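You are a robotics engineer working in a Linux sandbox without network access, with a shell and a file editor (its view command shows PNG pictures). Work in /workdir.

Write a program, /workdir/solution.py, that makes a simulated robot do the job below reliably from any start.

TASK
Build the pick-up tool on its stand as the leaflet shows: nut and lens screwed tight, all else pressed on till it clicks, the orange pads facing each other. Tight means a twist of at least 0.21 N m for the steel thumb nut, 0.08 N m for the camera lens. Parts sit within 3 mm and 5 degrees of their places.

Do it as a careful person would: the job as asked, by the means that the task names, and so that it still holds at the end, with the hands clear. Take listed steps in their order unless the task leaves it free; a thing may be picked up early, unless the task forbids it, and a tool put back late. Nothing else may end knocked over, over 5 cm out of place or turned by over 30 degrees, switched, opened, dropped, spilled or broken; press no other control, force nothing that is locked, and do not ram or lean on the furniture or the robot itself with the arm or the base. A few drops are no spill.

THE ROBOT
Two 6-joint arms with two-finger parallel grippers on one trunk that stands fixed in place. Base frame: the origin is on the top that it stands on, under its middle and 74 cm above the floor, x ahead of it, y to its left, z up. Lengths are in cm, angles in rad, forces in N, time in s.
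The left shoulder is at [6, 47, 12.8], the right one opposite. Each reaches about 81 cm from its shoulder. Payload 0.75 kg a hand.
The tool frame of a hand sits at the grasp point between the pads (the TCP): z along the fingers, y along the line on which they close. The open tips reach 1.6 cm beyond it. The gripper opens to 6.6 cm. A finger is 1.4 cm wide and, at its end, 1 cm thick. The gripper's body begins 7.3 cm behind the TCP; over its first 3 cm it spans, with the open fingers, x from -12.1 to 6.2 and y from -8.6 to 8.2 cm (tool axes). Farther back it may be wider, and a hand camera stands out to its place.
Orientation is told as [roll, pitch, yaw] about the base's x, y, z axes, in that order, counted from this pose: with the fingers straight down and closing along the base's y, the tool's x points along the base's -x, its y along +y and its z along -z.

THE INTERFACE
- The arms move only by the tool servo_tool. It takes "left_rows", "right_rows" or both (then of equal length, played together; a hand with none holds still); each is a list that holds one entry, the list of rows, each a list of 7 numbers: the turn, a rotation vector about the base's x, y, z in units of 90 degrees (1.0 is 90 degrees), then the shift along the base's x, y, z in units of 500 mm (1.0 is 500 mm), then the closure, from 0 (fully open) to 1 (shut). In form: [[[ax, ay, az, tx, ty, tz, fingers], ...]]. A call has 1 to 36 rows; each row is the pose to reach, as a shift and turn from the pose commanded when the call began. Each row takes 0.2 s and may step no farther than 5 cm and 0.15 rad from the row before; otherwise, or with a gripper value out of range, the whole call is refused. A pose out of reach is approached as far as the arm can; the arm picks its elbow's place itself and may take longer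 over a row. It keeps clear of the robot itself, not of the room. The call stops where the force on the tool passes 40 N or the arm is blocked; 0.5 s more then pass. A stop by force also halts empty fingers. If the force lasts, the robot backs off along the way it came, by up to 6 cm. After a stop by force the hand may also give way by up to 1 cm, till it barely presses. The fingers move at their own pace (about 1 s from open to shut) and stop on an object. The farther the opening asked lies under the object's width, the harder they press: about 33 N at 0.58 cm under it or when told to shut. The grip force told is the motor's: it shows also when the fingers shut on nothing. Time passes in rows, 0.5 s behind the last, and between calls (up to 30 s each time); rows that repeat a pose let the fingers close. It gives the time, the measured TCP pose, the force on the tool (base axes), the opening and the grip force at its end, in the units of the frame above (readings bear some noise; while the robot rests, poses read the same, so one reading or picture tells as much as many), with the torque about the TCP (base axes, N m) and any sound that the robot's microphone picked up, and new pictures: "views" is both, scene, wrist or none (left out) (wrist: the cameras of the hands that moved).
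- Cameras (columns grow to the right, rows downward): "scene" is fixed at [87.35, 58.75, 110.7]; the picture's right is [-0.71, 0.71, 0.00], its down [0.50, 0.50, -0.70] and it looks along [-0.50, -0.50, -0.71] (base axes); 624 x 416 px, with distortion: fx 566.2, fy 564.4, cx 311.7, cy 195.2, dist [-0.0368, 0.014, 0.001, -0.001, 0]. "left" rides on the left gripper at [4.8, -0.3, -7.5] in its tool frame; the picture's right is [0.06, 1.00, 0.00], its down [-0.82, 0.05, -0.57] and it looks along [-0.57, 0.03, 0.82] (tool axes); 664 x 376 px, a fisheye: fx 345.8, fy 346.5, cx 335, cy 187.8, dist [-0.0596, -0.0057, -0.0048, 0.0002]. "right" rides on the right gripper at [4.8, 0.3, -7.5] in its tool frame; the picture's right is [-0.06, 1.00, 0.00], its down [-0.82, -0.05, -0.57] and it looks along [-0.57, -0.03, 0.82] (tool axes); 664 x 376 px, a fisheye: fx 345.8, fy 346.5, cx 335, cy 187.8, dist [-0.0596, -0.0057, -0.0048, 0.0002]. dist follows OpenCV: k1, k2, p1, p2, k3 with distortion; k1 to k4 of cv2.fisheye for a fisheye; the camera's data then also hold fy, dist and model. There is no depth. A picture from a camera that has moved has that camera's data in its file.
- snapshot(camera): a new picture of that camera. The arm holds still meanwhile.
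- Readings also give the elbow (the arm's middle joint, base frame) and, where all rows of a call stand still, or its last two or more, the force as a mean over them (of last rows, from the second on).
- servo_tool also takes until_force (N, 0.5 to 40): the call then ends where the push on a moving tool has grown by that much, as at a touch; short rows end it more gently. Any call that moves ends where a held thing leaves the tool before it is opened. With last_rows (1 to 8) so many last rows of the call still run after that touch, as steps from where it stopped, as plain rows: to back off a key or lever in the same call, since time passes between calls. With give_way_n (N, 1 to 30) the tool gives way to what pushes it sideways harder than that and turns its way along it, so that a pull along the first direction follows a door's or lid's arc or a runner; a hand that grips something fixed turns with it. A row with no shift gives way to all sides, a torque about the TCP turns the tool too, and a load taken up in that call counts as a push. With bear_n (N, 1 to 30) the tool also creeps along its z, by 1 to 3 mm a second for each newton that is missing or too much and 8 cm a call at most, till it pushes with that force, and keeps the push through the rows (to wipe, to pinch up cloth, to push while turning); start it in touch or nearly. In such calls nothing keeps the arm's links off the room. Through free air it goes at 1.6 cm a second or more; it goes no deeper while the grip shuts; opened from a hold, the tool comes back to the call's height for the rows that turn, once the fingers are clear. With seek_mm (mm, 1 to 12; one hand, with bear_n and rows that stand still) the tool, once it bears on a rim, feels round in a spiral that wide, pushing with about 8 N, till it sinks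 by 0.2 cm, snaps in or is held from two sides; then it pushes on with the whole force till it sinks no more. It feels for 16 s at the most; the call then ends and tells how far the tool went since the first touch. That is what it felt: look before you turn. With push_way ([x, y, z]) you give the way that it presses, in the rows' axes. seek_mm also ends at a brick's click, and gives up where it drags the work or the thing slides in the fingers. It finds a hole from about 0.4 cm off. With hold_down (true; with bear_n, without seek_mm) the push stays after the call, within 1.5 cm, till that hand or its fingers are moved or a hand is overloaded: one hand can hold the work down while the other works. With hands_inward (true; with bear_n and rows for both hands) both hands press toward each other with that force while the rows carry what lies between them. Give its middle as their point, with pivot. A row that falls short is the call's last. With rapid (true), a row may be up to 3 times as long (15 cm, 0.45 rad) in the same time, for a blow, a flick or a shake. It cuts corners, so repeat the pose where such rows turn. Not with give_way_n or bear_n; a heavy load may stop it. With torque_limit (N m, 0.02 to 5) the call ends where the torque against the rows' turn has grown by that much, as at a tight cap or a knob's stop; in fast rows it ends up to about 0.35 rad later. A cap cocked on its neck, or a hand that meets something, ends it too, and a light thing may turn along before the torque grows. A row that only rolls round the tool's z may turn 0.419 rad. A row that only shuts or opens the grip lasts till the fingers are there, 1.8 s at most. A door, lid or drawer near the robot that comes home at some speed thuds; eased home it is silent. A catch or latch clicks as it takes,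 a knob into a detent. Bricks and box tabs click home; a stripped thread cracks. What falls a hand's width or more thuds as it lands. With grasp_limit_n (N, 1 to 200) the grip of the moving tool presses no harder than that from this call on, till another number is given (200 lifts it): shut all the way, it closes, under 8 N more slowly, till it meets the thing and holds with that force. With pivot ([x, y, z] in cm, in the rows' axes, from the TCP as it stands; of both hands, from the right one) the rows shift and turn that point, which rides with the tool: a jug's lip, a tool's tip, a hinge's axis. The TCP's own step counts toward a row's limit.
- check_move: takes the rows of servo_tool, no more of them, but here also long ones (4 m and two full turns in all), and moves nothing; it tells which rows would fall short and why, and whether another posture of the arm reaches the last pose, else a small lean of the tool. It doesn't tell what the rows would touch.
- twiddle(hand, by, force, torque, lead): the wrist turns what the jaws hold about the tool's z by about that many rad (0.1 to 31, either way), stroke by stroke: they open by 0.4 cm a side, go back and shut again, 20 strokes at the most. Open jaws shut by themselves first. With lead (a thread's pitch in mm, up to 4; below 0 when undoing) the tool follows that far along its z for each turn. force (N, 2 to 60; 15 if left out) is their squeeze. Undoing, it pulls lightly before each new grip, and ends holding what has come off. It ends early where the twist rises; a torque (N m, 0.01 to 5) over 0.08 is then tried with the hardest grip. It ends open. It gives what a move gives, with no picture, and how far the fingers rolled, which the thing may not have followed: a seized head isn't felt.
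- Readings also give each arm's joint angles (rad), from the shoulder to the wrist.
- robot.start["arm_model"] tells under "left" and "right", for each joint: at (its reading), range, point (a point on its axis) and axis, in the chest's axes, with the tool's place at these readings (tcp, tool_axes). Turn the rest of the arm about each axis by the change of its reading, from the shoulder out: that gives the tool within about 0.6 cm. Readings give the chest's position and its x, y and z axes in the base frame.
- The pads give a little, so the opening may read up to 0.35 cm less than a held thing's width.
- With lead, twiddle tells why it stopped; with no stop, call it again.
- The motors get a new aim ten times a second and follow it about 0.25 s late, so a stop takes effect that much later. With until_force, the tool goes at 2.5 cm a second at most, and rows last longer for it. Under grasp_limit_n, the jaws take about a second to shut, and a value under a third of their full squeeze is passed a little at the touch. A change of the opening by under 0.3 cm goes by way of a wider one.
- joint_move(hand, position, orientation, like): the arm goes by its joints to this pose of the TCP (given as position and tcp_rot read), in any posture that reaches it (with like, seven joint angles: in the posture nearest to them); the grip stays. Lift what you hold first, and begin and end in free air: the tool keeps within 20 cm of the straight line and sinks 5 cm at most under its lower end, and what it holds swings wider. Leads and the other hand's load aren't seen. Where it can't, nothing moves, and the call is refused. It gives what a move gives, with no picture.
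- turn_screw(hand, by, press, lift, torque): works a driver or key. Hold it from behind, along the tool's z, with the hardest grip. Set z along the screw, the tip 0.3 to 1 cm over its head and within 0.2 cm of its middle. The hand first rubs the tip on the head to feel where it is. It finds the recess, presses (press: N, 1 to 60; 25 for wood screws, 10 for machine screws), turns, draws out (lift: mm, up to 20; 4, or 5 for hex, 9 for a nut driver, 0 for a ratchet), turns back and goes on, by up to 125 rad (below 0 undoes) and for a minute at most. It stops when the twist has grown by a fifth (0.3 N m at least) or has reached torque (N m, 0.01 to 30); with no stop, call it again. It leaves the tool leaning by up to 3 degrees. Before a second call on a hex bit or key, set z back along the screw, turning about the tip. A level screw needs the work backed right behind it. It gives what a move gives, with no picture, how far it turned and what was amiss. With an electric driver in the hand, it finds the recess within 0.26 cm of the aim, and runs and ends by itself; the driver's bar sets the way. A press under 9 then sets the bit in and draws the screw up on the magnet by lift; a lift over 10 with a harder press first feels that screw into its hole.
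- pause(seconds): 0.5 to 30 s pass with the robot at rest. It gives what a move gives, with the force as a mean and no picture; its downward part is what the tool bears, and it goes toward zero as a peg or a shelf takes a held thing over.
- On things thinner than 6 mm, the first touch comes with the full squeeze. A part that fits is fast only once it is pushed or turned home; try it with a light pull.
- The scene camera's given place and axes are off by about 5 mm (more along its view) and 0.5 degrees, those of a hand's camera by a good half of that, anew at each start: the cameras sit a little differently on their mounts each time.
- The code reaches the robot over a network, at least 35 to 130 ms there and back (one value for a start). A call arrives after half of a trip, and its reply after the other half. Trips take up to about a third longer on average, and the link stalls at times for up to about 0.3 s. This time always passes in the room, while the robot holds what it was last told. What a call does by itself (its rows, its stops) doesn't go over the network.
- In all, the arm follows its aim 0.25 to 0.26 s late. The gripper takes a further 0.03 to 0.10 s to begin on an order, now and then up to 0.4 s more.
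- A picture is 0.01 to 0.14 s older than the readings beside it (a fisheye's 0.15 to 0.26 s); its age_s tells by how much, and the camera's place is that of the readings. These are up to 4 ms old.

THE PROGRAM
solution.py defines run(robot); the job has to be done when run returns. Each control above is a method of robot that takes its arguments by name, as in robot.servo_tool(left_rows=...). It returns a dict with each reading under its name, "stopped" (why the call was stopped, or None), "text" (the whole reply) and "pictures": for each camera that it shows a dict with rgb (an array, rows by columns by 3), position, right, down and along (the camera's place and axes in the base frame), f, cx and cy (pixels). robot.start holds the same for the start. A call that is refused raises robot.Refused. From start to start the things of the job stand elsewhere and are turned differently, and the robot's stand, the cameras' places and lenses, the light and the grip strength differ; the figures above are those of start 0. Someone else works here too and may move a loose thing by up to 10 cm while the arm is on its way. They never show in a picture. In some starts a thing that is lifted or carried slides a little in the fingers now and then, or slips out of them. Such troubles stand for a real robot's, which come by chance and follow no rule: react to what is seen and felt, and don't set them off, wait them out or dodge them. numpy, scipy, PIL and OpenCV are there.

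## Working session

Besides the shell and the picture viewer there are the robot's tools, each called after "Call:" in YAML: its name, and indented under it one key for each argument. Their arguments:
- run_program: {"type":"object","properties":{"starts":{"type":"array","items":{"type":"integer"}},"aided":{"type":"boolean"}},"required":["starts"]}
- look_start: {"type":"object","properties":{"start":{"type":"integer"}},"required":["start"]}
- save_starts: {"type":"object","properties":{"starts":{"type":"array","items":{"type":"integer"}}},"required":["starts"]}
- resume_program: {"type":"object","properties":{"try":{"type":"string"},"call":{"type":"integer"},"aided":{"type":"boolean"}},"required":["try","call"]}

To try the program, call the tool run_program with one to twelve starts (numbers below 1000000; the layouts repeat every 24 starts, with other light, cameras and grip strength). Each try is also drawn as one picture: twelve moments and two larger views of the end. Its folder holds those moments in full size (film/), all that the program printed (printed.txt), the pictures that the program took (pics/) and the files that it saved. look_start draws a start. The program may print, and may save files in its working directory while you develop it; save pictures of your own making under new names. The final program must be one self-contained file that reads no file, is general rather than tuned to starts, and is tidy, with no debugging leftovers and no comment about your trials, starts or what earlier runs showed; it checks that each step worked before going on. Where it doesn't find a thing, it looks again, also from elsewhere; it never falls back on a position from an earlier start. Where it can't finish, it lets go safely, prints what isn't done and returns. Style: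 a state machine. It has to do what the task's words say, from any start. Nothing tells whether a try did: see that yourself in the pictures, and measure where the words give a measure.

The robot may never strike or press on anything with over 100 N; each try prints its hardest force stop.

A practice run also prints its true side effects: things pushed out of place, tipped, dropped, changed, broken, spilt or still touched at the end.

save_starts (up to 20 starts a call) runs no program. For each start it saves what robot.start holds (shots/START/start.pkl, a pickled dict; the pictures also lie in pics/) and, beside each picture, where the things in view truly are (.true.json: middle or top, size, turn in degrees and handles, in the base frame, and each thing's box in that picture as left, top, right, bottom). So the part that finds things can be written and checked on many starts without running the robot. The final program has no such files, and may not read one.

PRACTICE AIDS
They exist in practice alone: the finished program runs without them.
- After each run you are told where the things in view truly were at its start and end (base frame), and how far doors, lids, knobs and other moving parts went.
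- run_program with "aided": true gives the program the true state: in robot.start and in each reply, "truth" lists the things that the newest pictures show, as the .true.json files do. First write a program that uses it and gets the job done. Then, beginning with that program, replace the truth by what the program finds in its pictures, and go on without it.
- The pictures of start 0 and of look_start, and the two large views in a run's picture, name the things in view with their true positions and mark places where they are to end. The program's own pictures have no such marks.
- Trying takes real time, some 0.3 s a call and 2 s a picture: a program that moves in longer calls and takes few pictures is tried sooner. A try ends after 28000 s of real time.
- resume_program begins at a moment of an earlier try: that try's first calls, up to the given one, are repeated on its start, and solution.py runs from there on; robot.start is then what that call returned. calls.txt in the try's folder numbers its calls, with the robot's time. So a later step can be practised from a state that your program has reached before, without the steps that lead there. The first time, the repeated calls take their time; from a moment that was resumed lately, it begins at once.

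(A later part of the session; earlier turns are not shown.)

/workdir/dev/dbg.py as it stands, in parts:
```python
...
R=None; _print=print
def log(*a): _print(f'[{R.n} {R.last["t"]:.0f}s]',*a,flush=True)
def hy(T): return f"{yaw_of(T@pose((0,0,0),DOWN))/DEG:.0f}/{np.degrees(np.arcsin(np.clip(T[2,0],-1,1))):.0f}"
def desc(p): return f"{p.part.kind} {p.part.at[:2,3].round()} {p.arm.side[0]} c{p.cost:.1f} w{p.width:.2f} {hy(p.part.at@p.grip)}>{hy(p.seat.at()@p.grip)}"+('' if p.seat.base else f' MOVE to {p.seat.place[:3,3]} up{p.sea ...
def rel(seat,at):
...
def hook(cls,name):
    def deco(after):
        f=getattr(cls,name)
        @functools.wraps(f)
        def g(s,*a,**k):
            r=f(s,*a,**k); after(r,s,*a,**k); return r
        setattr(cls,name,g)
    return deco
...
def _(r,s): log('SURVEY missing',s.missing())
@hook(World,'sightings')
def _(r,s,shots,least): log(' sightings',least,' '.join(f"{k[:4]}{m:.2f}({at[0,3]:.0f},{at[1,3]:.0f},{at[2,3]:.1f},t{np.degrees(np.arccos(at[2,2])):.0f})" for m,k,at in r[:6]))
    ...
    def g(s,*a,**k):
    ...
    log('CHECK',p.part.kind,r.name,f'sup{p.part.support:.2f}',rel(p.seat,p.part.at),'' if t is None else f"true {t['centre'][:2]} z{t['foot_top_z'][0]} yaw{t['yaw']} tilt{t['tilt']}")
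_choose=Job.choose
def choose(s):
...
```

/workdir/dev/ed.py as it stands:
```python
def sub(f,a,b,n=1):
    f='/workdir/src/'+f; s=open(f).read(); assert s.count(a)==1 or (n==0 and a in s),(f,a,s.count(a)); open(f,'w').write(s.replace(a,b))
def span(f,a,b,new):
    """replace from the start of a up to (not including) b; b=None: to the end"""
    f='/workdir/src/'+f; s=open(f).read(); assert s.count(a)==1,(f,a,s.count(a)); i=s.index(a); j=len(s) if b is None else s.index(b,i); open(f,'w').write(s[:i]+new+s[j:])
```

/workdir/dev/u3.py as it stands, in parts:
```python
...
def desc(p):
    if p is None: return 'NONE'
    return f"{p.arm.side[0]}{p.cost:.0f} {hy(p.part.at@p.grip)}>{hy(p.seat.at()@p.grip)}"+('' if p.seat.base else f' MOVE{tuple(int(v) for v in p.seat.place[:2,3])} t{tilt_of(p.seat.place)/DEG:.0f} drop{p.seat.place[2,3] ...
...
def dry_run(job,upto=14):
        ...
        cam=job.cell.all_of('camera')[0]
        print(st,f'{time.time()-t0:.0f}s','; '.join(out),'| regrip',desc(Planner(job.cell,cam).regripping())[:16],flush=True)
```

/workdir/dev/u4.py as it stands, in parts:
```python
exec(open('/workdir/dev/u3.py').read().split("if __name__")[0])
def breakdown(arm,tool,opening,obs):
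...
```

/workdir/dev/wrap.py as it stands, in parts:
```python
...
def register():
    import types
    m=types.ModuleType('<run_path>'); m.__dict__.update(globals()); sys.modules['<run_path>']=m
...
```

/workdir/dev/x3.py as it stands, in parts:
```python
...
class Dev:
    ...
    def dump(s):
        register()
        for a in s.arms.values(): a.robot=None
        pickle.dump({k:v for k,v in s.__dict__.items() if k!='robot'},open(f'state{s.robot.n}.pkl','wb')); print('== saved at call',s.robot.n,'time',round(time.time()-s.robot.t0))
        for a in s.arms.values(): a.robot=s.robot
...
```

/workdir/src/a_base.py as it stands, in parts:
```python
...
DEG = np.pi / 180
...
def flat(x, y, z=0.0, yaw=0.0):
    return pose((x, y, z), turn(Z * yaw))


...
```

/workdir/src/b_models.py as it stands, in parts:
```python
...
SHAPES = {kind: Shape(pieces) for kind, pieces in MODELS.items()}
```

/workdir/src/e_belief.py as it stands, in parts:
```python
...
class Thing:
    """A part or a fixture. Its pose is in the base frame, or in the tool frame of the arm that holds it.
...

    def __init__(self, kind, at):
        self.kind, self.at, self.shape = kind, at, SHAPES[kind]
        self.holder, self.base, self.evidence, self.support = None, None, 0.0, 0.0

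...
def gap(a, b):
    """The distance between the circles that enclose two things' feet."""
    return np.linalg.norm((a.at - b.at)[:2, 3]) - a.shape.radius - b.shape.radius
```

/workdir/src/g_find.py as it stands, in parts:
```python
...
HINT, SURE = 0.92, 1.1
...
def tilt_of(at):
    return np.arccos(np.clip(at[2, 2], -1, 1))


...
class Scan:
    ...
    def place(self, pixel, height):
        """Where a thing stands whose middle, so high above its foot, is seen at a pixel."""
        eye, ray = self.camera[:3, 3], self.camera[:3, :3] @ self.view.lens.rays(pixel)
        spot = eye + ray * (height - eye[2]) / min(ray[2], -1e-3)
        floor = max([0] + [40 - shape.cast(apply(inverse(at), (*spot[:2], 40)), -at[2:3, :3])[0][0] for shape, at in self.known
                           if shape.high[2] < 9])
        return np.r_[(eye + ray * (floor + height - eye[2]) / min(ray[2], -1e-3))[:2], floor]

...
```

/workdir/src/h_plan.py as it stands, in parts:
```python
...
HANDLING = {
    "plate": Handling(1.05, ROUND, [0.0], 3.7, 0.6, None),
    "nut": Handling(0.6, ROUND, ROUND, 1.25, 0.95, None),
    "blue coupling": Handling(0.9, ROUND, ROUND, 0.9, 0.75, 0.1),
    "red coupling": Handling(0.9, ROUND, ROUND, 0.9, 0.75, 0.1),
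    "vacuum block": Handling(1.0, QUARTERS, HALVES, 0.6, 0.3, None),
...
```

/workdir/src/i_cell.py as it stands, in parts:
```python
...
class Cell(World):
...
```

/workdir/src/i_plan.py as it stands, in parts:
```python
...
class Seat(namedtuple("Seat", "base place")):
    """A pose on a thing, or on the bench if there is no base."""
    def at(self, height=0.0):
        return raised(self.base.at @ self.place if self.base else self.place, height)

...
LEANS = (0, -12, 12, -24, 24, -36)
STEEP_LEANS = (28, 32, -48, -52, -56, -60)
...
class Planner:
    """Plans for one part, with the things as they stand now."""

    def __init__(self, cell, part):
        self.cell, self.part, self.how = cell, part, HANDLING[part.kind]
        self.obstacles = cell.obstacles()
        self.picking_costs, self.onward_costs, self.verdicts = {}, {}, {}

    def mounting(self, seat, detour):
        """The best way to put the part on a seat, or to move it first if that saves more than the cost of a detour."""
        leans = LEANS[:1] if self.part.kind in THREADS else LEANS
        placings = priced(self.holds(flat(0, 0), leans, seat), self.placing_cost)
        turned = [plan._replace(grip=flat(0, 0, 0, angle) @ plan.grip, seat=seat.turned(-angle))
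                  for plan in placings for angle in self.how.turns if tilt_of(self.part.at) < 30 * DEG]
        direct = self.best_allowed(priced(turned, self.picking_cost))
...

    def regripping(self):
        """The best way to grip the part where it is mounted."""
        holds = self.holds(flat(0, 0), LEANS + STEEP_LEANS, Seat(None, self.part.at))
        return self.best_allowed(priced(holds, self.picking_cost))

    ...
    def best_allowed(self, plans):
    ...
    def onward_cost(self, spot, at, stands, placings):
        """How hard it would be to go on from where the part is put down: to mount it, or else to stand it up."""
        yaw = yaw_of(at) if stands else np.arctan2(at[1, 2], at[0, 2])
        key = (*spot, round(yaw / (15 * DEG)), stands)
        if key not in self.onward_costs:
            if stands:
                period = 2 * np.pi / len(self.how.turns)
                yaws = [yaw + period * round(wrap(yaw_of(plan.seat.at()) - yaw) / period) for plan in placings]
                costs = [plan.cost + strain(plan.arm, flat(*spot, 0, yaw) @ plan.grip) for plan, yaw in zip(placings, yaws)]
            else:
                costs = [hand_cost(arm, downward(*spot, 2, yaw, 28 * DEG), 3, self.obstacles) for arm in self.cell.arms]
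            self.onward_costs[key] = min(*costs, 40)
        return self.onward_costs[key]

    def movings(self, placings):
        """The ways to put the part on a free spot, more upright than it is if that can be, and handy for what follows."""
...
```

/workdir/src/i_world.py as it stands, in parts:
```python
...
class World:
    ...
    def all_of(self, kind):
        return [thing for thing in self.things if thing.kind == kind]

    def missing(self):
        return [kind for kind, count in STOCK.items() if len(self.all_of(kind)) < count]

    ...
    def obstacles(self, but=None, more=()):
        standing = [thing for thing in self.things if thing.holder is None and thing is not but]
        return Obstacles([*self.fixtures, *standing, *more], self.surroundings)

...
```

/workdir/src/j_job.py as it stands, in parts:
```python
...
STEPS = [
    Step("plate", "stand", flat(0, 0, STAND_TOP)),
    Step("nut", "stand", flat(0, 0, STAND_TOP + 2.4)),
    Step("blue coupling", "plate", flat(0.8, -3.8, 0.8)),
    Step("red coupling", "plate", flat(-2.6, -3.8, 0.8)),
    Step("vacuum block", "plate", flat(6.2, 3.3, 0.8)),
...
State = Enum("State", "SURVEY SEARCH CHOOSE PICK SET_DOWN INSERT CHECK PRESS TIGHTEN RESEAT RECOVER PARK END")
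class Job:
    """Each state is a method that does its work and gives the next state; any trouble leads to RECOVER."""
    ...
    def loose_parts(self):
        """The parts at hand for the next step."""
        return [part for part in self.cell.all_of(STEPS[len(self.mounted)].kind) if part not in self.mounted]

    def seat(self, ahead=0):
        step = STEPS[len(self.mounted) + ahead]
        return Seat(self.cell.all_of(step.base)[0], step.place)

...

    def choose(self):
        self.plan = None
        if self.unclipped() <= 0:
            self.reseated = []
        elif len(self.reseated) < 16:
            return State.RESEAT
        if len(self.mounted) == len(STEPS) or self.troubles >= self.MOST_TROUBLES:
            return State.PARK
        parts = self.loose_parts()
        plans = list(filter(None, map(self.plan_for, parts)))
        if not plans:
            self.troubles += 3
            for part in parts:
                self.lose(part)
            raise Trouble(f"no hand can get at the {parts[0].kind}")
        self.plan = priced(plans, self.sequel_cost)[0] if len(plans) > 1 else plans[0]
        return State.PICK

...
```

View /workdir/v/m.png

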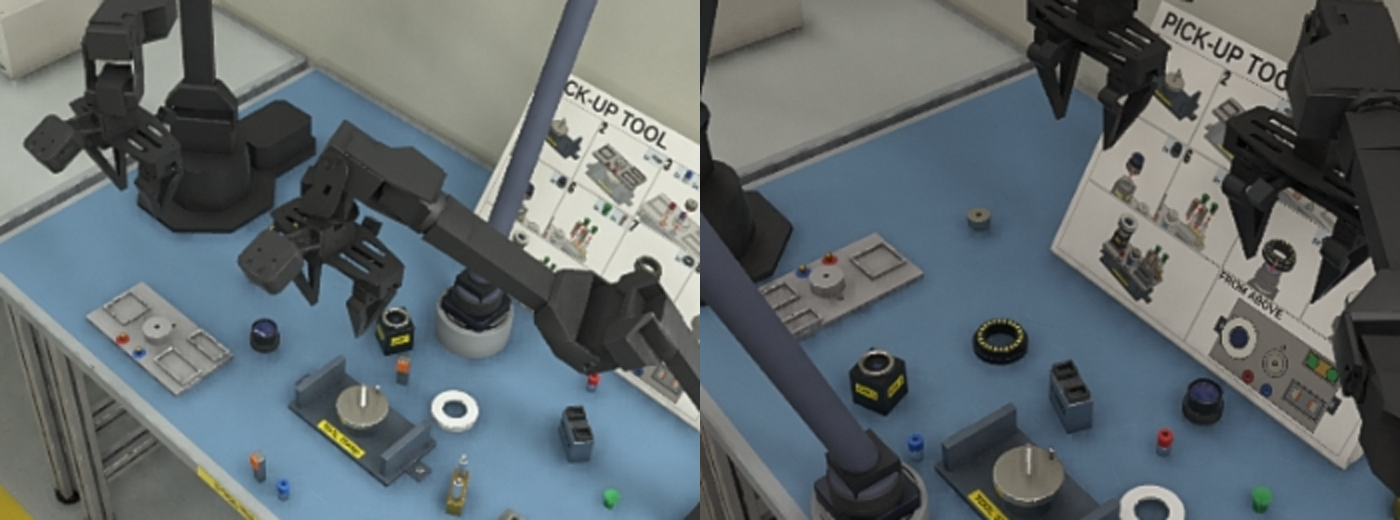

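```bash
cd /workdir && python3 - <<'EOF'
exec(open('/workdir/dev/ed.py').read())
sub('i_plan.py','''    """Plans for one part, with the things as they stand now."""

    def __init__(self, cell, part):
        self.cell, self.part, self.how = cell, part, HANDLING[part.kind]
        self.obstacles = cell.obstacles()
''','''    """Plans for one part, among the things as they stand now and any that are still to come."""

    def __init__(self, cell, part, to_come=()):
        self.cell, self.part, self.how = cell, part, HANDLING[part.kind]
        self.obstacles = cell.obstacles(more=to_come)
''')
sub('i_plan.py','''    def regripping(self):
        """The best way to grip the part where it is mounted."""
        holds = self.holds(flat(0, 0), LEANS + STEEP_LEANS, Seat(None, self.part.at))
''','''    def gripping(self):
        """The best way to grip the part where it is."""
        holds = self.holds(self.part.at, LEANS + STEEP_LEANS, Seat(None, self.part.at))
''')
sub('i_plan.py','''            self.onward_costs[key] = min(*costs, 40)''','''            self.onward_costs[key] = min([*costs, 40])''')
sub('j_job.py','.regripping()','.gripping()')
sub('j_job.py','''    def choose(self):
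''','''    def as_built(self, count):
        """Stand-ins for the parts of the first steps, in the places that they are to have."""
        things = self.cell.all_of("stand")
        for step in STEPS[:count]:
            base = next(thing for thing in things if thing.kind == step.base)
            things.append(Thing(step.kind, base.at @ step.place, base))
        return things[1:]

    def rescue(self):
        """A plan to move a part from where the tool, as it grows, would keep the hands off it; if there is one."""
        cell = self.cell
        for kind, count in {step.kind: count for count, step in enumerate(STEPS) if count}.items():
            for part in (part for part in cell.all_of(kind) if gap(part, cell.all_of("stand")[0]) < 6):
                later, planner = Planner(cell, part, self.as_built(count)).gripping(), Planner(cell, part)
                cost = later.cost if later else np.inf
                now = planner.gripping() if cost > 11 else None
                if now and now.cost < cost - 4 and (plan := planner.best_allowed(planner.movings([]))):
                    return plan
        return None

    def choose(self):
''')
sub('j_job.py','''        parts = self.loose_parts()
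        plans = list(''','''        self.plan = self.rescue() if not self.mounted and self.moves < 4 else None
        if self.plan:
            return State.PICK
        parts = self.loose_parts()
        plans = list(''')
sub('e_belief.py','''    def __init__(self, kind, at):
        self.kind, self.at, self.shape = kind, at, SHAPES[kind]
        self.holder, self.base, self.evidence, self.support = None, None, 0.0, 0.0''','''    def __init__(self, kind, at, base=None):
        self.kind, self.at, self.base, self.shape = kind, at, base, SHAPES[kind]
        self.holder, self.evidence, self.support = None, 0.0, 0.0''')
s=open('/workdir/dev/u3.py').read().replace('.regripping()','.gripping()'); open('/workdir/dev/u3.py','w').write(s)
s=open('/workdir/dev/dbg.py').read()
a=s.index("@hook(World,'sightings')"); b=s.index("TR=[]")
s=s[:a]+'''def gs(r): return ' '.join(f"{k[:4]}{m:.2f}({at[0,3]:.0f},{at[1,3]:.0f},{at[2,3]:.1f},t{tilt_of(at)/DEG:.0f})" for m,k,at in sorted(r,key=lambda g:-g[0])[:6])
@hook(World,'guesses')
def _(r,s,shots): log(' guesses',s.missing(),gs(r))
_distinct=distinct
def distinct(g,least):
    if least==SURE-0.03: log(' inspected',gs(g))
    return _distinct(g,least)
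'''+s[b:]
s=s.replace("f' MOVE to {p.seat.place[:3,3]} up{p.seat.place[2,2]:.1f}')","f' MOVE to {p.seat.place[:3,3]} up{p.seat.place[2,2]:.1f}')")
s=s.replace("_choose=Job.choose",'''_reseat=Cell.reseat
def reseat(s,p):
    log('RESEAT',desc(p).split(' MOVE')[0]); r=_reseat(s,p); log(' reseated',r); return r
Cell.reseat=reseat
_choose=Job.choose''')
open('/workdir/dev/dbg.py','w').write(s)
EOF
cat > dev/y2.py <<'EOF'
# online: survey + plan only
exec(open('/workdir/dev/u3.py').read().split("def all_truth")[0].split("cv2.setNumThreads(1)")[1])
exec("def dry_run"+open('/workdir/dev/u3.py').read().split("if __name__")[0].split("def dry_run")[1])
def planonly(s):
    register(); r=s.cell.robot
    for o in s.cell.arms+[s.cell]: o.robot=None
    pickle.dump(s,open(f'state{R.nread}.pkl','wb'))
    for o in s.cell.arms+[s.cell]: o.robot=r
    log('missing',s.cell.missing(),'stand',s.cell.all_of('stand')[0].at[:2,3])
    Job.choose=_choose
    _al=Cell.allowed; L=[]
    def al(c,arm,tool,slack=0.0):
        r=_al(c,arm,tool,slack); L.append((arm.side,tool,slack,r)); return r
    Cell.allowed=al
    for l in dry_run(s): log('PLAN',l)
    log('PLAN regrip',desc(Planner(s.cell,s.cell.all_of('camera')[0]).gripping()))
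    pickle.dump(L,open('guard.pkl','wb'))
    s.unclipped=lambda:0
    return State.END
Job.choose=planonly
EOF
python3 dev/u3.py 0 20 | cut -c1-700; python3 build.py dev/wrap.py dev/dbg.py dev/quiet.py dev/y2.py
```

```text
0 37s plat(13,0) r47 26/0>-0/0 MOVE(31,-12) t0 drop0.0 7s; plat(30,-27) r7 30/0>30/0 10s; nut(14,-26) r7 81/0>-0/0; blue(36,1) l6 -128/0>-180/0; red (-3,17) l6 -39/0>180/0; vacu(21,16) l6 31/0>-90/0; grip(5,21) l6 -129/0>-90/0; came(9,-5) r8 -27/12>180/12; lens(21,-17) r8 -95/0>15/0; cup(9,29) l12 -46/0>-0/0 7s; cup(33,13) l6 73/0>-135/0; fing(31,-12) r17 0/0>90/0; fing(36,-1) l8 -12/-12>-90/-12; ring(5,-30) r7 85/0>165/0; diff(12,7) r12 177/12>180/12 | regrip r11 90/-48>90/-4
20 33s plat(13,30) l7 -59/0>30/0 9s; nut(33,29) l7 -109/0>-15/0; blue(7,4) NONE; red (26,-9) r8 -54/12>-0/12; vacu(39,-29) r6 142/0>90/0; grip(22,0) r7 71/0>90/0; came(9,13) l6 22/0>0/0; lens(32,-8) r7 -174/0>-15/0; cup(12,-21) r13 -78/12>-150/12 7s; cup(28,-19) r6 57/0>45/0; fing(22,-27) r13 81/0>90/0; fing(19,-21) r7 160/-12>90/-12; ring(23,11) l7 -5/0>-30/0; diff(20,-14) r13 -36/24>-0/24 6s | regrip r11 180/-48>180/
2415 lines
```

Call:
run_program:
  starts: [24,25,26,27,28,29,30,31,32,33,34,35]
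  aided: true

```text
start 24: the program ran to its end; ended at 159 s after 174 calls; force stops 0; side effects: none; picture: runs/043_start24/film.png
truly, at the start (base frame, cm): adapter plate middle [30.9, -27.9, 1.2], turned 90.0 degrees; steel thumb nut middle [14.1, -26.6, 1.0], turned 6.0 degrees; red air coupling middle [-3.2, 17.2, 1.3], turned -99.0 degrees; blue air coupling middle [36.2, 1.8, 1.3], turned 97.0 degrees; black camera middle [9.1, -5.8, 2.5], turned -27.0 degrees; camera lens middle [21.7, -17.2, 1.8], turned 10.0 degrees; ring light middle [5.6, -30.5, 0.8], turned -20.0 degrees; white diffuser middle [12.5, 7.7, 0.6], turned -93.0 degrees; gripper body middle [5.9, 21.1, 2.0], turned 51.0 degrees; vacuum block middle [21.9, 16.2, 3.1], turned -149.0 degrees; gripper finger middle [36.6, -2.0, 2.2], turned -12.0 degrees; suction cup middle [9.9, 29.3, 1.0], turned 104.0 degrees; gripper finger middle [13.4, -0.3, 2.2], turned 26.0 degrees; suction cup middle [33.1, 13.3, 1.0], turned -17.0 degrees; finger rest middle [20.8, 26.0, 0.7], turned 90.0 degrees
truly, at the end (base frame, cm): adapter plate middle [30.9, -27.9, 1.2], turned 90.0 degrees; steel thumb nut middle [14.1, -26.6, 1.0], turned 6.0 degrees; red air coupling middle [-3.2, 17.2, 1.3], turned -99.0 degrees; blue air coupling middle [36.2, 1.8, 1.3], turned 97.0 degrees; black camera middle [9.1, -5.8, 2.5], turned -27.0 degrees; camera lens middle [21.7, -17.2, 1.8], turned 10.0 degrees; ring light middle [5.6, -30.5, 0.8], turned -20.0 degrees; white diffuser middle [12.5, 7.7, 0.6], turned -93.0 degrees; gripper body middle [5.9, 21.1, 2.0], turned 51.0 degrees; vacuum block middle [21.9, 16.2, 3.1], turned -149.0 degrees; gripper finger middle [36.6, -2.0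, 2.2], turned -12.0 degrees; suction cup middle [9.9, 29.3, 1.0], turned 104.0 degrees; gripper finger middle [13.4, -0.3, 2.2], turned 26.0 degrees; suction cup middle [33.1, 13.3, 1.0], turned -17.0 degrees; finger rest middle [20.8, 26.0, 0.7], turned 90.0 degrees
[174 112s] The tool is built.
[174 112s] END real 491

start 25: the program ran to its end; ended at 123 s after 128 calls; force stops 0; side effects: none; picture: runs/043_start25/film.png
truly, at the start (base frame, cm): adapter plate middle [8.8, 24.7, 1.2], turned 53.0 degrees; steel thumb nut middle [38.9, 17.3, 1.0], turned 53.0 degrees; red air coupling middle [32.8, -28.6, 1.3], turned 6.0 degrees; blue air coupling middle [35.9, -23.0, 1.3], turned -66.0 degrees; black camera middle [23.3, 21.0, 2.5], turned -14.0 degrees; camera lens middle [23.6, -7.0, 1.8], turned -105.0 degrees; ring light middle [31.8, 16.3, 0.8], turned -81.0 degrees; white diffuser middle [19.4, -21.4, 0.6], turned -179.0 degrees; gripper body middle [2.2, -18.4, 2.0], turned 135.0 degrees; vacuum block middle [26.4, -52.9, 3.1], turned 68.0 degrees; gripper finger middle [23.6, -34.1, 2.2], turned 68.0 degrees; suction cup middle [27.1, -24.3, 1.0], turned -48.0 degrees; gripper finger middle [9.6, -20.8, 2.2], turned 43.0 degrees; suction cup middle [31.0, -16.7, 1.0], turned 68.0 degrees; finger rest middle [14.2, -31.0, 0.7], turned -90.0 degrees
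truly, at the end (base frame, cm): adapter plate middle [8.8, 24.7, 1.2], turned 53.0 degrees; steel thumb nut middle [38.9, 17.3, 1.0], turned 53.0 degrees; red air coupling middle [32.8, -28.6, 1.3], turned 6.0 degrees; blue air coupling middle [35.9, -23.0, 1.3], turned -66.0 degrees; black camera middle [23.3, 21.0, 2.5], turned -14.0 degrees; camera lens middle [23.6, -7.0, 1.8], turned -105.0 degrees; ring light middle [31.8, 16.3, 0.8], turned -81.0 degrees; white diffuser middle [19.4, -21.4, 0.6], turned -179.0 degrees; gripper body middle [2.2, -18.4, 2.0], turned 135.0 degrees; vacuum block middle [26.4, -52.9, 3.1], turned 68.0 degrees; gripper finger middle [23.6, -34.1, 2.2], turned 68.0 degrees; suction cup middle [27.1, -24.3, 1.0], turned -48.0 degrees; gripper finger middle [9.6, -20.8, 2.2], turned 43.0 degrees; suction cup middle [31.0, -16.7, 1.0], turned 68.0 degrees; finger rest middle [14.2, -31.0, 0.7], turned -90.0 degrees; leaflet middle [51.6, -9.2, 13.3], turned -94.0 degrees
[128 98s] The tool is built.
[128 98s] END real 387

start 26: the program ran to its end; ended at 192 s after 188 calls; force stops 0; side effects: none; picture: runs/043_start26/film.png
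truly, at the start (base frame, cm): adapter plate middle [4.2, 18.1, 1.2], turned -98.0 degrees; steel thumb nut middle [34.8, -1.5, 1.0], turned 118.0 degrees; red air coupling middle [36.9, -11.4, 1.3], turned 116.0 degrees; blue air coupling middle [27.9, 16.1, 1.3], turned 130.0 degrees; black camera middle [41.3, 19.1, 2.5], turned -55.0 degrees; camera lens middle [27.8, 5.3, 1.8], turned -47.0 degrees; ring light middle [16.6, 23.7, 0.8], turned -102.0 degrees; white diffuser middle [19.2, 13.9, 0.6], turned -22.0 degrees; gripper body middle [1.0, -15.8, 2.0], turned 166.0 degrees; vacuum block middle [24.9, -1.9, 3.1], turned 93.0 degrees; gripper finger middle [25.2, -39.0, 2.2], turned 92.0 degrees; suction cup middle [9.3, -34.0, 1.0], turned -90.0 degrees; gripper finger middle [12.2, -22.7, 2.2], turned -109.0 degrees; suction cup middle [36.0, -40.1, 1.0], turned 149.0 degrees; leaflet middle [50.8, -7.9, 13.3], turned -88.0 degrees; finger rest middle [14.2, -31.0, 0.7], turned -90.0 degrees
truly, at the end (base frame, cm): adapter plate middle [4.2, 18.1, 1.2], turned -98.0 degrees; steel thumb nut middle [34.8, -1.5, 1.0], turned 118.0 degrees; red air coupling middle [36.9, -11.4, 1.3], turned 116.0 degrees; blue air coupling middle [27.9, 16.1, 1.3], turned 130.0 degrees; black camera middle [41.3, 19.1, 2.5], turned -55.0 degrees; camera lens middle [27.8, 5.3, 1.8], turned -47.0 degrees; ring light middle [16.6, 23.7, 0.8], turned -102.0 degrees; white diffuser middle [19.2, 13.9, 0.6], turned -22.0 degrees; gripper body middle [1.0, -15.8, 2.0], turned 166.0 degrees; vacuum block middle [24.9, -1.9, 3.1], turned 93.0 degrees; gripper finger middle [25.2, -39.0, 2.2], turned 92.0 degrees; suction cup middle [9.3, -34.0, 1.0], turned -90.0 degrees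; gripper finger middle [12.2, -22.7, 2.2], turned -109.0 degrees; suction cup middle [36.0, -40.1, 1.0], turned 149.0 degrees; finger rest middle [14.2, -31.0, 0.7], turned -90.0 degrees; leaflet middle [50.8, -7.9, 13.3], turned -88.0 degrees
[188 152s] The tool is built.
[188 152s] END real 497

start 27: the program ran to its end; ended at 182 s after 143 calls; force stops 0; side effects: none; picture: runs/043_start27/film.png
truly, at the start (base frame, cm): adapter plate middle [6.2, 23.6, 1.2], turned 68.0 degrees; steel thumb nut middle [20.3, -0.4, 1.0], turned -3.0 degrees; red air coupling middle [34.3, 5.3, 1.3], turned -73.0 degrees; blue air coupling middle [19.4, 9.7, 1.3], turned -164.0 degrees; black camera middle [43.3, 18.3, 2.5], turned 78.0 degrees; camera lens middle [26.9, -3.4, 1.8], turned -145.0 degrees; ring light middle [23.7, 21.7, 0.8], turned -25.0 degrees; white diffuser middle [24.0, 35.8, 0.6], turned -18.0 degrees; gripper body middle [19.7, -41.9, 2.0], turned -137.0 degrees; vacuum block middle [25.0, 4.4, 3.1], turned 162.0 degrees; gripper finger middle [13.6, -36.5, 0.6], turned 17.0 degrees; suction cup middle [23.0, -17.5, 1.0], turned 101.0 degrees; gripper finger middle [32.8, -5.7, 2.2], turned -134.0 degrees; suction cup middle [9.6, -22.6, 1.0], turned 159.0 degrees; finger rest middle [14.7, -28.7, 0.7], turned -86.0 degrees; leaflet middle [50.3, -7.6, 13.3], turned -93.0 degrees
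truly, at the end (base frame, cm): adapter plate middle [6.2, 23.6, 1.2], turned 68.0 degrees; steel thumb nut middle [20.3, -0.4, 1.0], turned -3.0 degrees; red air coupling middle [34.3, 5.3, 1.3], turned -73.0 degrees; blue air coupling middle [19.4, 9.7, 1.3], turned -164.0 degrees; black camera middle [43.3, 18.3, 2.5], turned 78.0 degrees; camera lens middle [26.9, -3.4, 1.8], turned -145.0 degrees; ring light middle [23.7, 21.7, 0.8], turned -25.0 degrees; white diffuser middle [24.0, 35.8, 0.6], turned -18.0 degrees; gripper body middle [19.7, -41.9, 2.0], turned -137.0 degrees; vacuum block middle [25.0, 4.4, 3.1], turned 162.0 degrees; gripper finger middle [13.6, -36.5, 0.6], turned 17.0 degrees; suction cup middle [23.0, -17.5, 1.0], turned 101.0 degrees; gripper finger middle [32.8, -5.7, 2.2], turned -134.0 degrees; suction cup middle [9.6, -22.6, 1.0], turned 159.0 degrees; finger rest middle [14.7, -28.7, 0.7], turned -86.0 degrees; leaflet middle [50.3, -7.6, 13.3], turned -93.0 degrees
[143 148s] The tool is built.
[143 148s] END real 527

start 28: the program ran to its end; ended at 186 s after 360 calls; force stops 0; side effects: none; picture: runs/043_start28/film.png
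truly, at the start (base frame, cm): adapter plate middle [6.1, 30.1, 1.2], turned -84.0 degrees; steel thumb nut middle [9.1, 9.0, 1.0], turned 170.0 degrees; red air coupling middle [33.6, 6.4, 1.3], turned -66.0 degrees; blue air coupling middle [4.8, 10.0, 1.3], turned 150.0 degrees; black camera middle [20.1, 30.1, 2.5], turned -83.0 degrees; camera lens middle [24.3, -3.7, 1.8], turned -122.0 degrees; ring light middle [27.6, 19.8, 0.8], turned 68.0 degrees; white diffuser middle [34.6, -14.6, 0.6], turned 7.0 degrees; gripper body middle [26.4, -17.2, 2.0], turned 67.0 degrees; vacuum block middle [22.8, 6.1, 3.1], turned 129.0 degrees; gripper finger middle [4.2, -32.0, 2.2], turned 63.0 degrees; suction cup middle [26.2, -33.1, 1.0], turned 150.0 degrees; gripper finger middle [20.4, -41.6, 2.2], turned 149.0 degrees; suction cup middle [8.0, -21.1, 1.0], turned 151.0 degrees; leaflet middle [51.5, -11.3, 13.3], turned -87.0 degrees; finger rest middle [14.2, -31.0, 0.7], turned -90.0 degrees
truly, at the end (base frame, cm): adapter plate middle [6.1, 30.1, 1.2], turned -84.0 degrees; steel thumb nut middle [9.1, 9.0, 1.0], turned 170.0 degrees; red air coupling middle [33.6, 6.4, 1.3], turned -66.0 degrees; blue air coupling middle [4.8, 10.0, 1.3], turned 150.0 degrees; black camera middle [20.1, 30.1, 2.5], turned -83.0 degrees; camera lens middle [24.3, -3.7, 1.8], turned -122.0 degrees; ring light middle [27.6, 19.8, 0.8], turned 68.0 degrees; white diffuser middle [34.6, -14.6, 0.6], turned 7.0 degrees; gripper body middle [26.4, -17.2, 2.0], turned 67.0 degrees; vacuum block middle [22.8, 6.1, 3.1], turned 129.0 degrees; gripper finger middle [4.2, -32.0, 2.2], turned 63.0 degrees; suction cup middle [26.2, -33.1, 1.0], turned 150.0 degrees; gripper finger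 middle [20.4, -41.6, 2.2], turned 149.0 degrees; suction cup middle [8.0, -21.1, 1.0], turned 151.0 degrees; finger rest middle [14.2, -31.0, 0.7], turned -90.0 degrees; leaflet middle [51.5, -11.3, 13.3], turned -87.0 degrees
[360 119s] The tool is built.
[360 119s] END real 526

start 29: the program ran to its end; ended at 134 s after 178 calls; force stops 0; side effects: none; picture: runs/043_start29/film.png
truly, at the start (base frame, cm): adapter plate middle [6.9, 15.6, 1.2], turned 2.0 degrees; steel thumb nut middle [9.5, -19.3, 1.0], turned -167.0 degrees; red air coupling middle [19.9, 26.8, 1.3], turned -140.0 degrees; blue air coupling middle [21.8, -42.9, 1.3], turned 158.0 degrees; black camera middle [15.3, 33.9, 2.5], turned -39.0 degrees; camera lens middle [38.4, 16.8, 1.8], turned 96.0 degrees; ring light middle [22.2, 13.1, 0.8], turned -166.0 degrees; white diffuser middle [29.2, 3.2, 0.6], turned 68.0 degrees; gripper body middle [20.7, -23.7, 2.0], turned 116.0 degrees; vacuum block middle [32.1, -27.9, 3.1], turned -115.0 degrees; suction cup middle [24.9, -9.3, 1.0], turned 155.0 degrees; gripper finger middle [19.2, 5.8, 2.2], turned 31.0 degrees; suction cup middle [24.9, -15.1, 1.0], turned -114.0 degrees; leaflet middle [49.4, -14.3, 13.3], turned -93.0 degrees; finger rest middle [14.2, -31.0, 0.7], turned -90.0 degrees
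truly, at the end (base frame, cm): adapter plate middle [6.9, 15.6, 1.2], turned 2.0 degrees; steel thumb nut middle [9.5, -19.3, 1.0], turned -167.0 degrees; red air coupling middle [19.9, 26.8, 1.3], turned -140.0 degrees; blue air coupling middle [21.8, -42.9, 1.3], turned 158.0 degrees; black camera middle [15.3, 33.9, 2.5], turned -39.0 degrees; camera lens middle [38.4, 16.8, 1.8], turned 96.0 degrees; ring light middle [22.2, 13.1, 0.8], turned -166.0 degrees; white diffuser middle [29.2, 3.2, 0.6], turned 68.0 degrees; gripper body middle [20.7, -23.7, 2.0], turned 116.0 degrees; vacuum block middle [32.1, -27.9, 3.1], turned -115.0 degrees; gripper finger middle [3.9, -12.8, 2.2], turned 15.0 degrees; suction cup middle [24.9, -9.3, 1.0], turned 155.0 degrees; gripper finger middle [19.2, 5.8, 2.2], turned 31.0 degrees; suction cup middle [24.9, -15.1, 1.0], turned -114.0 degrees; finger rest middle [14.2, -31.0, 0.7], turned -90.0 degrees; leaflet middle [49.4, -14.3, 13.3], turned -93.0 degrees
[178 97s] The tool is built.
[178 97s] END real 444

start 30: the program ran to its end; ended at 164 s after 268 calls; force stops 0; side effects: none; picture: runs/043_start30/film.png
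truly, at the start (base frame, cm): adapter plate middle [12.8, 29.0, 1.2], turned -33.0 degrees; steel thumb nut middle [34.7, -10.1, 1.0], turned 41.0 degrees; red air coupling middle [24.8, 2.3, 1.3], turned -75.0 degrees; blue air coupling middle [37.0, -23.4, 1.3], turned 81.0 degrees; black camera middle [12.6, 15.3, 2.5], turned -117.0 degrees; camera lens middle [25.1, 10.0, 1.8], turned 123.0 degrees; ring light middle [35.8, 11.2, 0.8], turned 115.0 degrees; white diffuser middle [40.4, 34.5, 0.6], turned -8.0 degrees; gripper body middle [3.3, -16.3, 2.0], turned -44.0 degrees; vacuum block middle [25.7, -6.5, 3.1], turned 96.0 degrees; gripper finger middle [16.2, -13.6, 2.2], turned 88.0 degrees; suction cup middle [10.2, -35.1, 1.0], turned 176.0 degrees; gripper finger middle [20.0, -42.7, 2.2], turned -91.0 degrees; suction cup middle [25.5, -29.4, 1.0], turned 163.0 degrees; leaflet middle [51.5, 4.6, 13.3], turned -90.0 degrees; finger rest middle [14.2, -26.0, 0.7], turned -90.0 degrees
truly, at the end (base frame, cm): adapter plate middle [12.8, 29.0, 1.2], turned -33.0 degrees; steel thumb nut middle [34.7, -10.1, 1.0], turned 41.0 degrees; red air coupling middle [24.8, 2.3, 1.3], turned -75.0 degrees; blue air coupling middle [37.0, -23.4, 1.3], turned 81.0 degrees; black camera middle [12.6, 15.3, 2.5], turned -117.0 degrees; camera lens middle [25.1, 10.0, 1.8], turned 123.0 degrees; ring light middle [35.8, 11.2, 0.8], turned 115.0 degrees; white diffuser middle [40.4, 34.5, 0.6], turned -8.0 degrees; gripper body middle [3.3, -16.3, 2.0], turned -44.0 degrees; vacuum block middle [25.7, -6.5, 3.1], turned 96.0 degrees; gripper finger middle [16.2, -13.6, 2.2], turned 88.0 degrees; suction cup middle [10.2, -35.1, 1.0], turned 176.0 degrees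; gripper finger middle [20.0, -42.7, 2.2], turned -91.0 degrees; suction cup middle [25.5, -29.4, 1.0], turned 163.0 degrees; finger rest middle [14.2, -26.0, 0.7], turned -90.0 degrees; leaflet middle [51.5, 4.6, 13.3], turned -90.0 degrees
[268 105s] The tool is built.
[268 105s] END real 460

start 31: the program ran to its end; ended at 109 s after 137 calls; force stops 0; side effects: none; picture: runs/043_start31/film.png
truly, at the start (base frame, cm): adapter plate middle [5.8, 18.6, 1.2], turned -74.0 degrees; steel thumb nut middle [29.0, -3.4, 1.0], turned 24.0 degrees; red air coupling middle [34.5, -11.6, 1.3], turned 107.0 degrees; blue air coupling middle [7.8, -35.0, 1.3], turned 56.0 degrees; black camera middle [17.9, 22.7, 2.5], turned 120.0 degrees; camera lens middle [29.5, 29.4, 1.8], turned -58.0 degrees; ring light middle [32.1, 20.8, 0.8], turned 113.0 degrees; white diffuser middle [22.5, 8.9, 0.6], turned -116.0 degrees; gripper body middle [36.6, -35.1, 2.0], turned -120.0 degrees; vacuum block middle [27.5, -13.2, 3.1], turned 117.0 degrees; gripper finger middle [24.5, -5.2, 2.2], turned -140.0 degrees; suction cup middle [0.1, -11.7, 1.0], turned -93.0 degrees; gripper finger middle [38.3, -27.6, 2.2], turned -127.0 degrees; suction cup middle [28.6, -24.1, 1.0], turned -44.0 degrees; finger rest middle [14.2, -31.0, 0.7], turned -90.0 degrees; leaflet middle [51.9, -11.3, 13.3], turned -90.0 degrees
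truly, at the end (base frame, cm): adapter plate middle [5.8, 18.6, 1.2], turned -74.0 degrees; steel thumb nut middle [29.0, -3.4, 1.0], turned 24.0 degrees; red air coupling middle [34.5, -11.6, 1.3], turned 107.0 degrees; blue air coupling middle [7.8, -35.0, 1.3], turned 56.0 degrees; black camera middle [17.9, 22.7, 2.5], turned 120.0 degrees; camera lens middle [29.5, 29.4, 1.8], turned -58.0 degrees; ring light middle [32.1, 20.8, 0.8], turned 113.0 degrees; white diffuser middle [22.5, 8.9, 0.6], turned -116.0 degrees; gripper body middle [36.6, -35.1, 2.0], turned -120.0 degrees; vacuum block middle [27.5, -13.2, 3.1], turned 117.0 degrees; gripper finger middle [24.5, -5.2, 2.2], turned -140.0 degrees; suction cup middle [0.1, -11.7, 1.0], turned -93.0 degrees; gripper finger middle [38.3, -27.6, 2.2], turned -127.0 degrees; suction cup middle [28.6, -24.1, 1.0], turned -44.0 degrees; finger rest middle [14.2, -31.0, 0.7], turned -90.0 degrees; leaflet middle [51.9, -11.3, 13.3], turned -90.0 degrees
[137 81s] The tool is built.
[137 81s] END real 362

start 32: the program ran to its end; ended at 183 s after 192 calls; force stops 0; side effects: none; picture: runs/043_start32/film.png
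truly, at the start (base frame, cm): adapter plate middle [5.3, 22.7, 1.2], turned -89.0 degrees; steel thumb nut middle [22.4, 26.2, 1.0], turned -25.0 degrees; red air coupling middle [36.9, -20.9, 1.3], turned 45.0 degrees; blue air coupling middle [18.2, -19.6, 1.3], turned -91.0 degrees; black camera middle [24.8, 4.9, 2.5], turned 176.0 degrees; camera lens middle [25.0, -5.8, 1.8], turned -71.0 degrees; ring light middle [20.6, 15.4, 0.8], turned -97.0 degrees; white diffuser middle [33.0, 27.2, 0.6], turned 137.0 degrees; gripper body middle [-1.2, -18.8, 2.0], turned 155.0 degrees; vacuum block middle [35.9, -1.3, 3.1], turned -48.0 degrees; gripper finger middle [32.6, -32.3, 2.2], turned -179.0 degrees; suction cup middle [30.6, -3.9, 1.0], turned -81.0 degrees; gripper finger middle [28.7, -24.1, 0.7], turned 92.0 degrees; suction cup middle [33.0, -12.0, 1.0], turned -48.0 degrees; leaflet middle [52.5, 1.0, 13.3], turned -88.0 degrees; finger rest middle [22.4, -28.6, 0.7], turned -108.0 degrees
truly, at the end (base frame, cm): adapter plate middle [5.3, 22.7, 1.2], turned -89.0 degrees; steel thumb nut middle [22.4, 26.2, 1.0], turned -25.0 degrees; red air coupling middle [36.9, -20.9, 1.3], turned 45.0 degrees; blue air coupling middle [18.2, -19.6, 1.3], turned -91.0 degrees; black camera middle [24.8, 4.9, 2.5], turned 176.0 degrees; camera lens middle [25.0, -5.8, 1.8], turned -71.0 degrees; ring light middle [20.6, 15.4, 0.8], turned -97.0 degrees; white diffuser middle [33.0, 27.2, 0.6], turned 137.0 degrees; gripper body middle [-1.2, -18.8, 2.0], turned 155.0 degrees; vacuum block middle [35.9, -1.3, 3.1], turned -48.0 degrees; gripper finger middle [32.6, -32.3, 2.2], turned -179.0 degrees; suction cup middle [30.6, -3.9, 1.0], turned -81.0 degrees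; gripper finger middle [28.7, -24.1, 0.7], turned 92.0 degrees; suction cup middle [33.0, -12.0, 1.0], turned -48.0 degrees; finger rest middle [22.4, -28.6, 0.7], turned -108.0 degrees
[192 137s] The tool is built.
[192 137s] END real 542

start 33: the program ran to its end; ended at 154 s after 136 calls; force stops 0; side effects: none; picture: runs/043_start33/film.png
truly, at the start (base frame, cm): adapter plate middle [4.8, 24.6, 1.2], turned -94.0 degrees; steel thumb nut middle [30.1, 0.1, 1.0], turned -54.0 degrees; red air coupling middle [11.3, -22.2, 1.3], turned -84.0 degrees; blue air coupling middle [34.1, -5.2, 1.3], turned 2.0 degrees; black camera middle [22.1, 32.2, 2.5], turned -96.0 degrees; camera lens middle [18.0, 23.8, 1.8], turned 103.0 degrees; ring light middle [33.6, 18.6, 0.8], turned 42.0 degrees; white diffuser middle [22.0, 4.8, 0.6], turned 103.0 degrees; gripper body middle [30.4, -13.5, 2.0], turned 149.0 degrees; vacuum block middle [31.1, -27.5, 3.1], turned -63.0 degrees; gripper finger middle [7.6, -22.3, 2.2], turned -41.0 degrees; suction cup middle [23.1, -9.6, 1.0], turned -59.0 degrees; gripper finger middle [18.6, -22.4, 2.2], turned -86.0 degrees; suction cup middle [7.6, -36.2, 1.0], turned -94.0 degrees; leaflet middle [50.8, -6.5, 13.3], turned -85.0 degrees; finger rest middle [14.2, -31.0, 0.7], turned -90.0 degrees
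truly, at the end (base frame, cm): adapter plate middle [4.8, 24.6, 1.2], turned -94.0 degrees; steel thumb nut middle [30.1, 0.1, 1.0], turned -54.0 degrees; red air coupling middle [11.3, -22.2, 1.3], turned -84.0 degrees; blue air coupling middle [34.1, -5.2, 1.3], turned 2.0 degrees; black camera middle [22.1, 32.2, 2.5], turned -96.0 degrees; camera lens middle [18.0, 23.8, 1.8], turned 103.0 degrees; ring light middle [33.6, 18.6, 0.8], turned 42.0 degrees; white diffuser middle [22.0, 4.8, 0.6], turned 103.0 degrees; gripper body middle [30.4, -13.5, 2.0], turned 149.0 degrees; vacuum block middle [31.1, -27.5, 3.1], turned -63.0 degrees; gripper finger middle [7.6, -22.3, 2.2], turned -41.0 degrees; suction cup middle [23.1, -9.6, 1.0], turned -59.0 degrees; gripper finger middle [18.6, -22.4, 2.2], turned -86.0 degrees; suction cup middle [7.6, -36.2, 1.0], turned -94.0 degrees; finger rest middle [14.2, -31.0, 0.7], turned -90.0 degrees; leaflet middle [50.8, -6.5, 13.3], turned -85.0 degrees
[136 126s] The tool is built.
[136 126s] END real 434

start 34: the program ran to its end; ended at 161 s after 222 calls; force stops 0; side effects: none; picture: runs/043_start34/film.png
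truly, at the start (base frame, cm): adapter plate middle [5.8, 24.0, 1.2], turned -70.0 degrees; steel thumb nut middle [28.4, 21.1, 1.0], turned -168.0 degrees; red air coupling middle [35.6, 22.8, 1.3], turned 96.0 degrees; blue air coupling middle [20.6, 5.6, 1.3], turned -129.0 degrees; black camera middle [21.2, 25.8, 2.5], turned -128.0 degrees; camera lens middle [30.1, -11.1, 1.8], turned -76.0 degrees; ring light middle [22.8, -1.5, 0.8], turned -118.0 degrees; white diffuser middle [30.3, 11.7, 0.6], turned 128.0 degrees; gripper body middle [32.0, -4.2, 2.0], turned 16.0 degrees; vacuum block middle [23.3, -22.4, 3.1], turned -123.0 degrees; gripper finger middle [35.8, 0.3, 2.2], turned -77.0 degrees; suction cup middle [32.2, -17.4, 1.0], turned -174.0 degrees; gripper finger middle [16.6, -9.2, 2.2], turned 92.0 degrees; suction cup middle [-0.6, -29.0, 1.0], turned 176.0 degrees; leaflet middle [50.4, -2.5, 13.3], turned -90.0 degrees; finger rest middle [14.2, -21.0, 0.7], turned -90.0 degrees
truly, at the end (base frame, cm): adapter plate middle [5.8, 24.0, 1.2], turned -70.0 degrees; steel thumb nut middle [28.4, 21.1, 1.0], turned -168.0 degrees; red air coupling middle [35.6, 22.8, 1.3], turned 96.0 degrees; blue air coupling middle [20.6, 5.6, 1.3], turned -129.0 degrees; black camera middle [21.2, 25.8, 2.5], turned -128.0 degrees; camera lens middle [30.1, -11.1, 1.8], turned -76.0 degrees; ring light middle [22.8, -1.5, 0.8], turned -118.0 degrees; white diffuser middle [30.3, 11.7, 0.6], turned 128.0 degrees; gripper body middle [32.0, -4.2, 2.0], turned 16.0 degrees; vacuum block middle [23.3, -22.4, 3.1], turned -123.0 degrees; gripper finger middle [35.8, 0.3, 2.2], turned -77.0 degrees; suction cup middle [32.2, -17.4, 1.0], turned -174.0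 degrees; gripper finger middle [16.6, -9.2, 2.2], turned 92.0 degrees; suction cup middle [-0.6, -29.0, 1.0], turned 176.0 degrees; finger rest middle [14.2, -21.0, 0.7], turned -90.0 degrees
[222 116s] The tool is built.
[222 116s] END real 462

start 35: the program ran to its end; ended at 113 s after 146 calls; force stops 0; side effects: none; picture: runs/043_start35/film.png
truly, at the start (base frame, cm): adapter plate middle [17.0, -15.2, 1.2], turned -35.0 degrees; steel thumb nut middle [-0.2, -33.1, 1.0], turned 174.0 degrees; red air coupling middle [11.4, 22.0, 1.3], turned 172.0 degrees; blue air coupling middle [29.1, 16.4, 1.3], turned -55.0 degrees; black camera middle [35.0, -29.2, 2.5], turned -49.0 degrees; camera lens middle [12.1, 1.4, 1.8], turned -179.0 degrees; ring light middle [20.9, -30.6, 0.8], turned 0.0 degrees; white diffuser middle [1.5, -20.2, 0.6], turned 177.0 degrees; gripper body middle [28.5, 37.9, 2.0], turned 103.0 degrees; vacuum block middle [16.0, 13.5, 3.1], turned 169.0 degrees; gripper finger middle [15.4, 26.7, 2.2], turned 36.0 degrees; suction cup middle [35.5, 26.6, 1.0], turned -85.0 degrees; gripper finger middle [6.7, 11.3, 2.2], turned -33.0 degrees; suction cup middle [34.0, 16.3, 1.0], turned 96.0 degrees; finger rest middle [20.8, 26.0, 0.7], turned 90.0 degrees
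truly, at the end (base frame, cm): adapter plate middle [17.0, -15.2, 1.2], turned -35.0 degrees; steel thumb nut middle [-0.2, -33.1, 1.0], turned 174.0 degrees; red air coupling middle [11.4, 22.0, 1.3], turned 172.0 degrees; blue air coupling middle [29.1, 16.4, 1.3], turned -55.0 degrees; black camera middle [35.0, -29.2, 2.5], turned -49.0 degrees; camera lens middle [12.1, 1.4, 1.8], turned -179.0 degrees; ring light middle [20.9, -30.6, 0.8], turned 0.0 degrees; white diffuser middle [1.5, -20.2, 0.6], turned 177.0 degrees; gripper body middle [28.5, 37.9, 2.0], turned 103.0 degrees; vacuum block middle [16.0, 13.5, 3.1], turned 169.0 degrees; gripper finger middle [15.4, 26.7, 2.2], turned 36.0 degrees; suction cup middle [35.5, 26.6, 1.0], turned -85.0 degrees; gripper finger middle [6.7, 11.3, 2.2], turned -33.0 degrees; suction cup middle [34.0, 16.3, 1.0], turned 96.0 degrees; finger rest middle [20.8, 26.0, 0.7], turned 90.0 degrees
[146 79s] The tool is built.
[146 79s] END real 394
```

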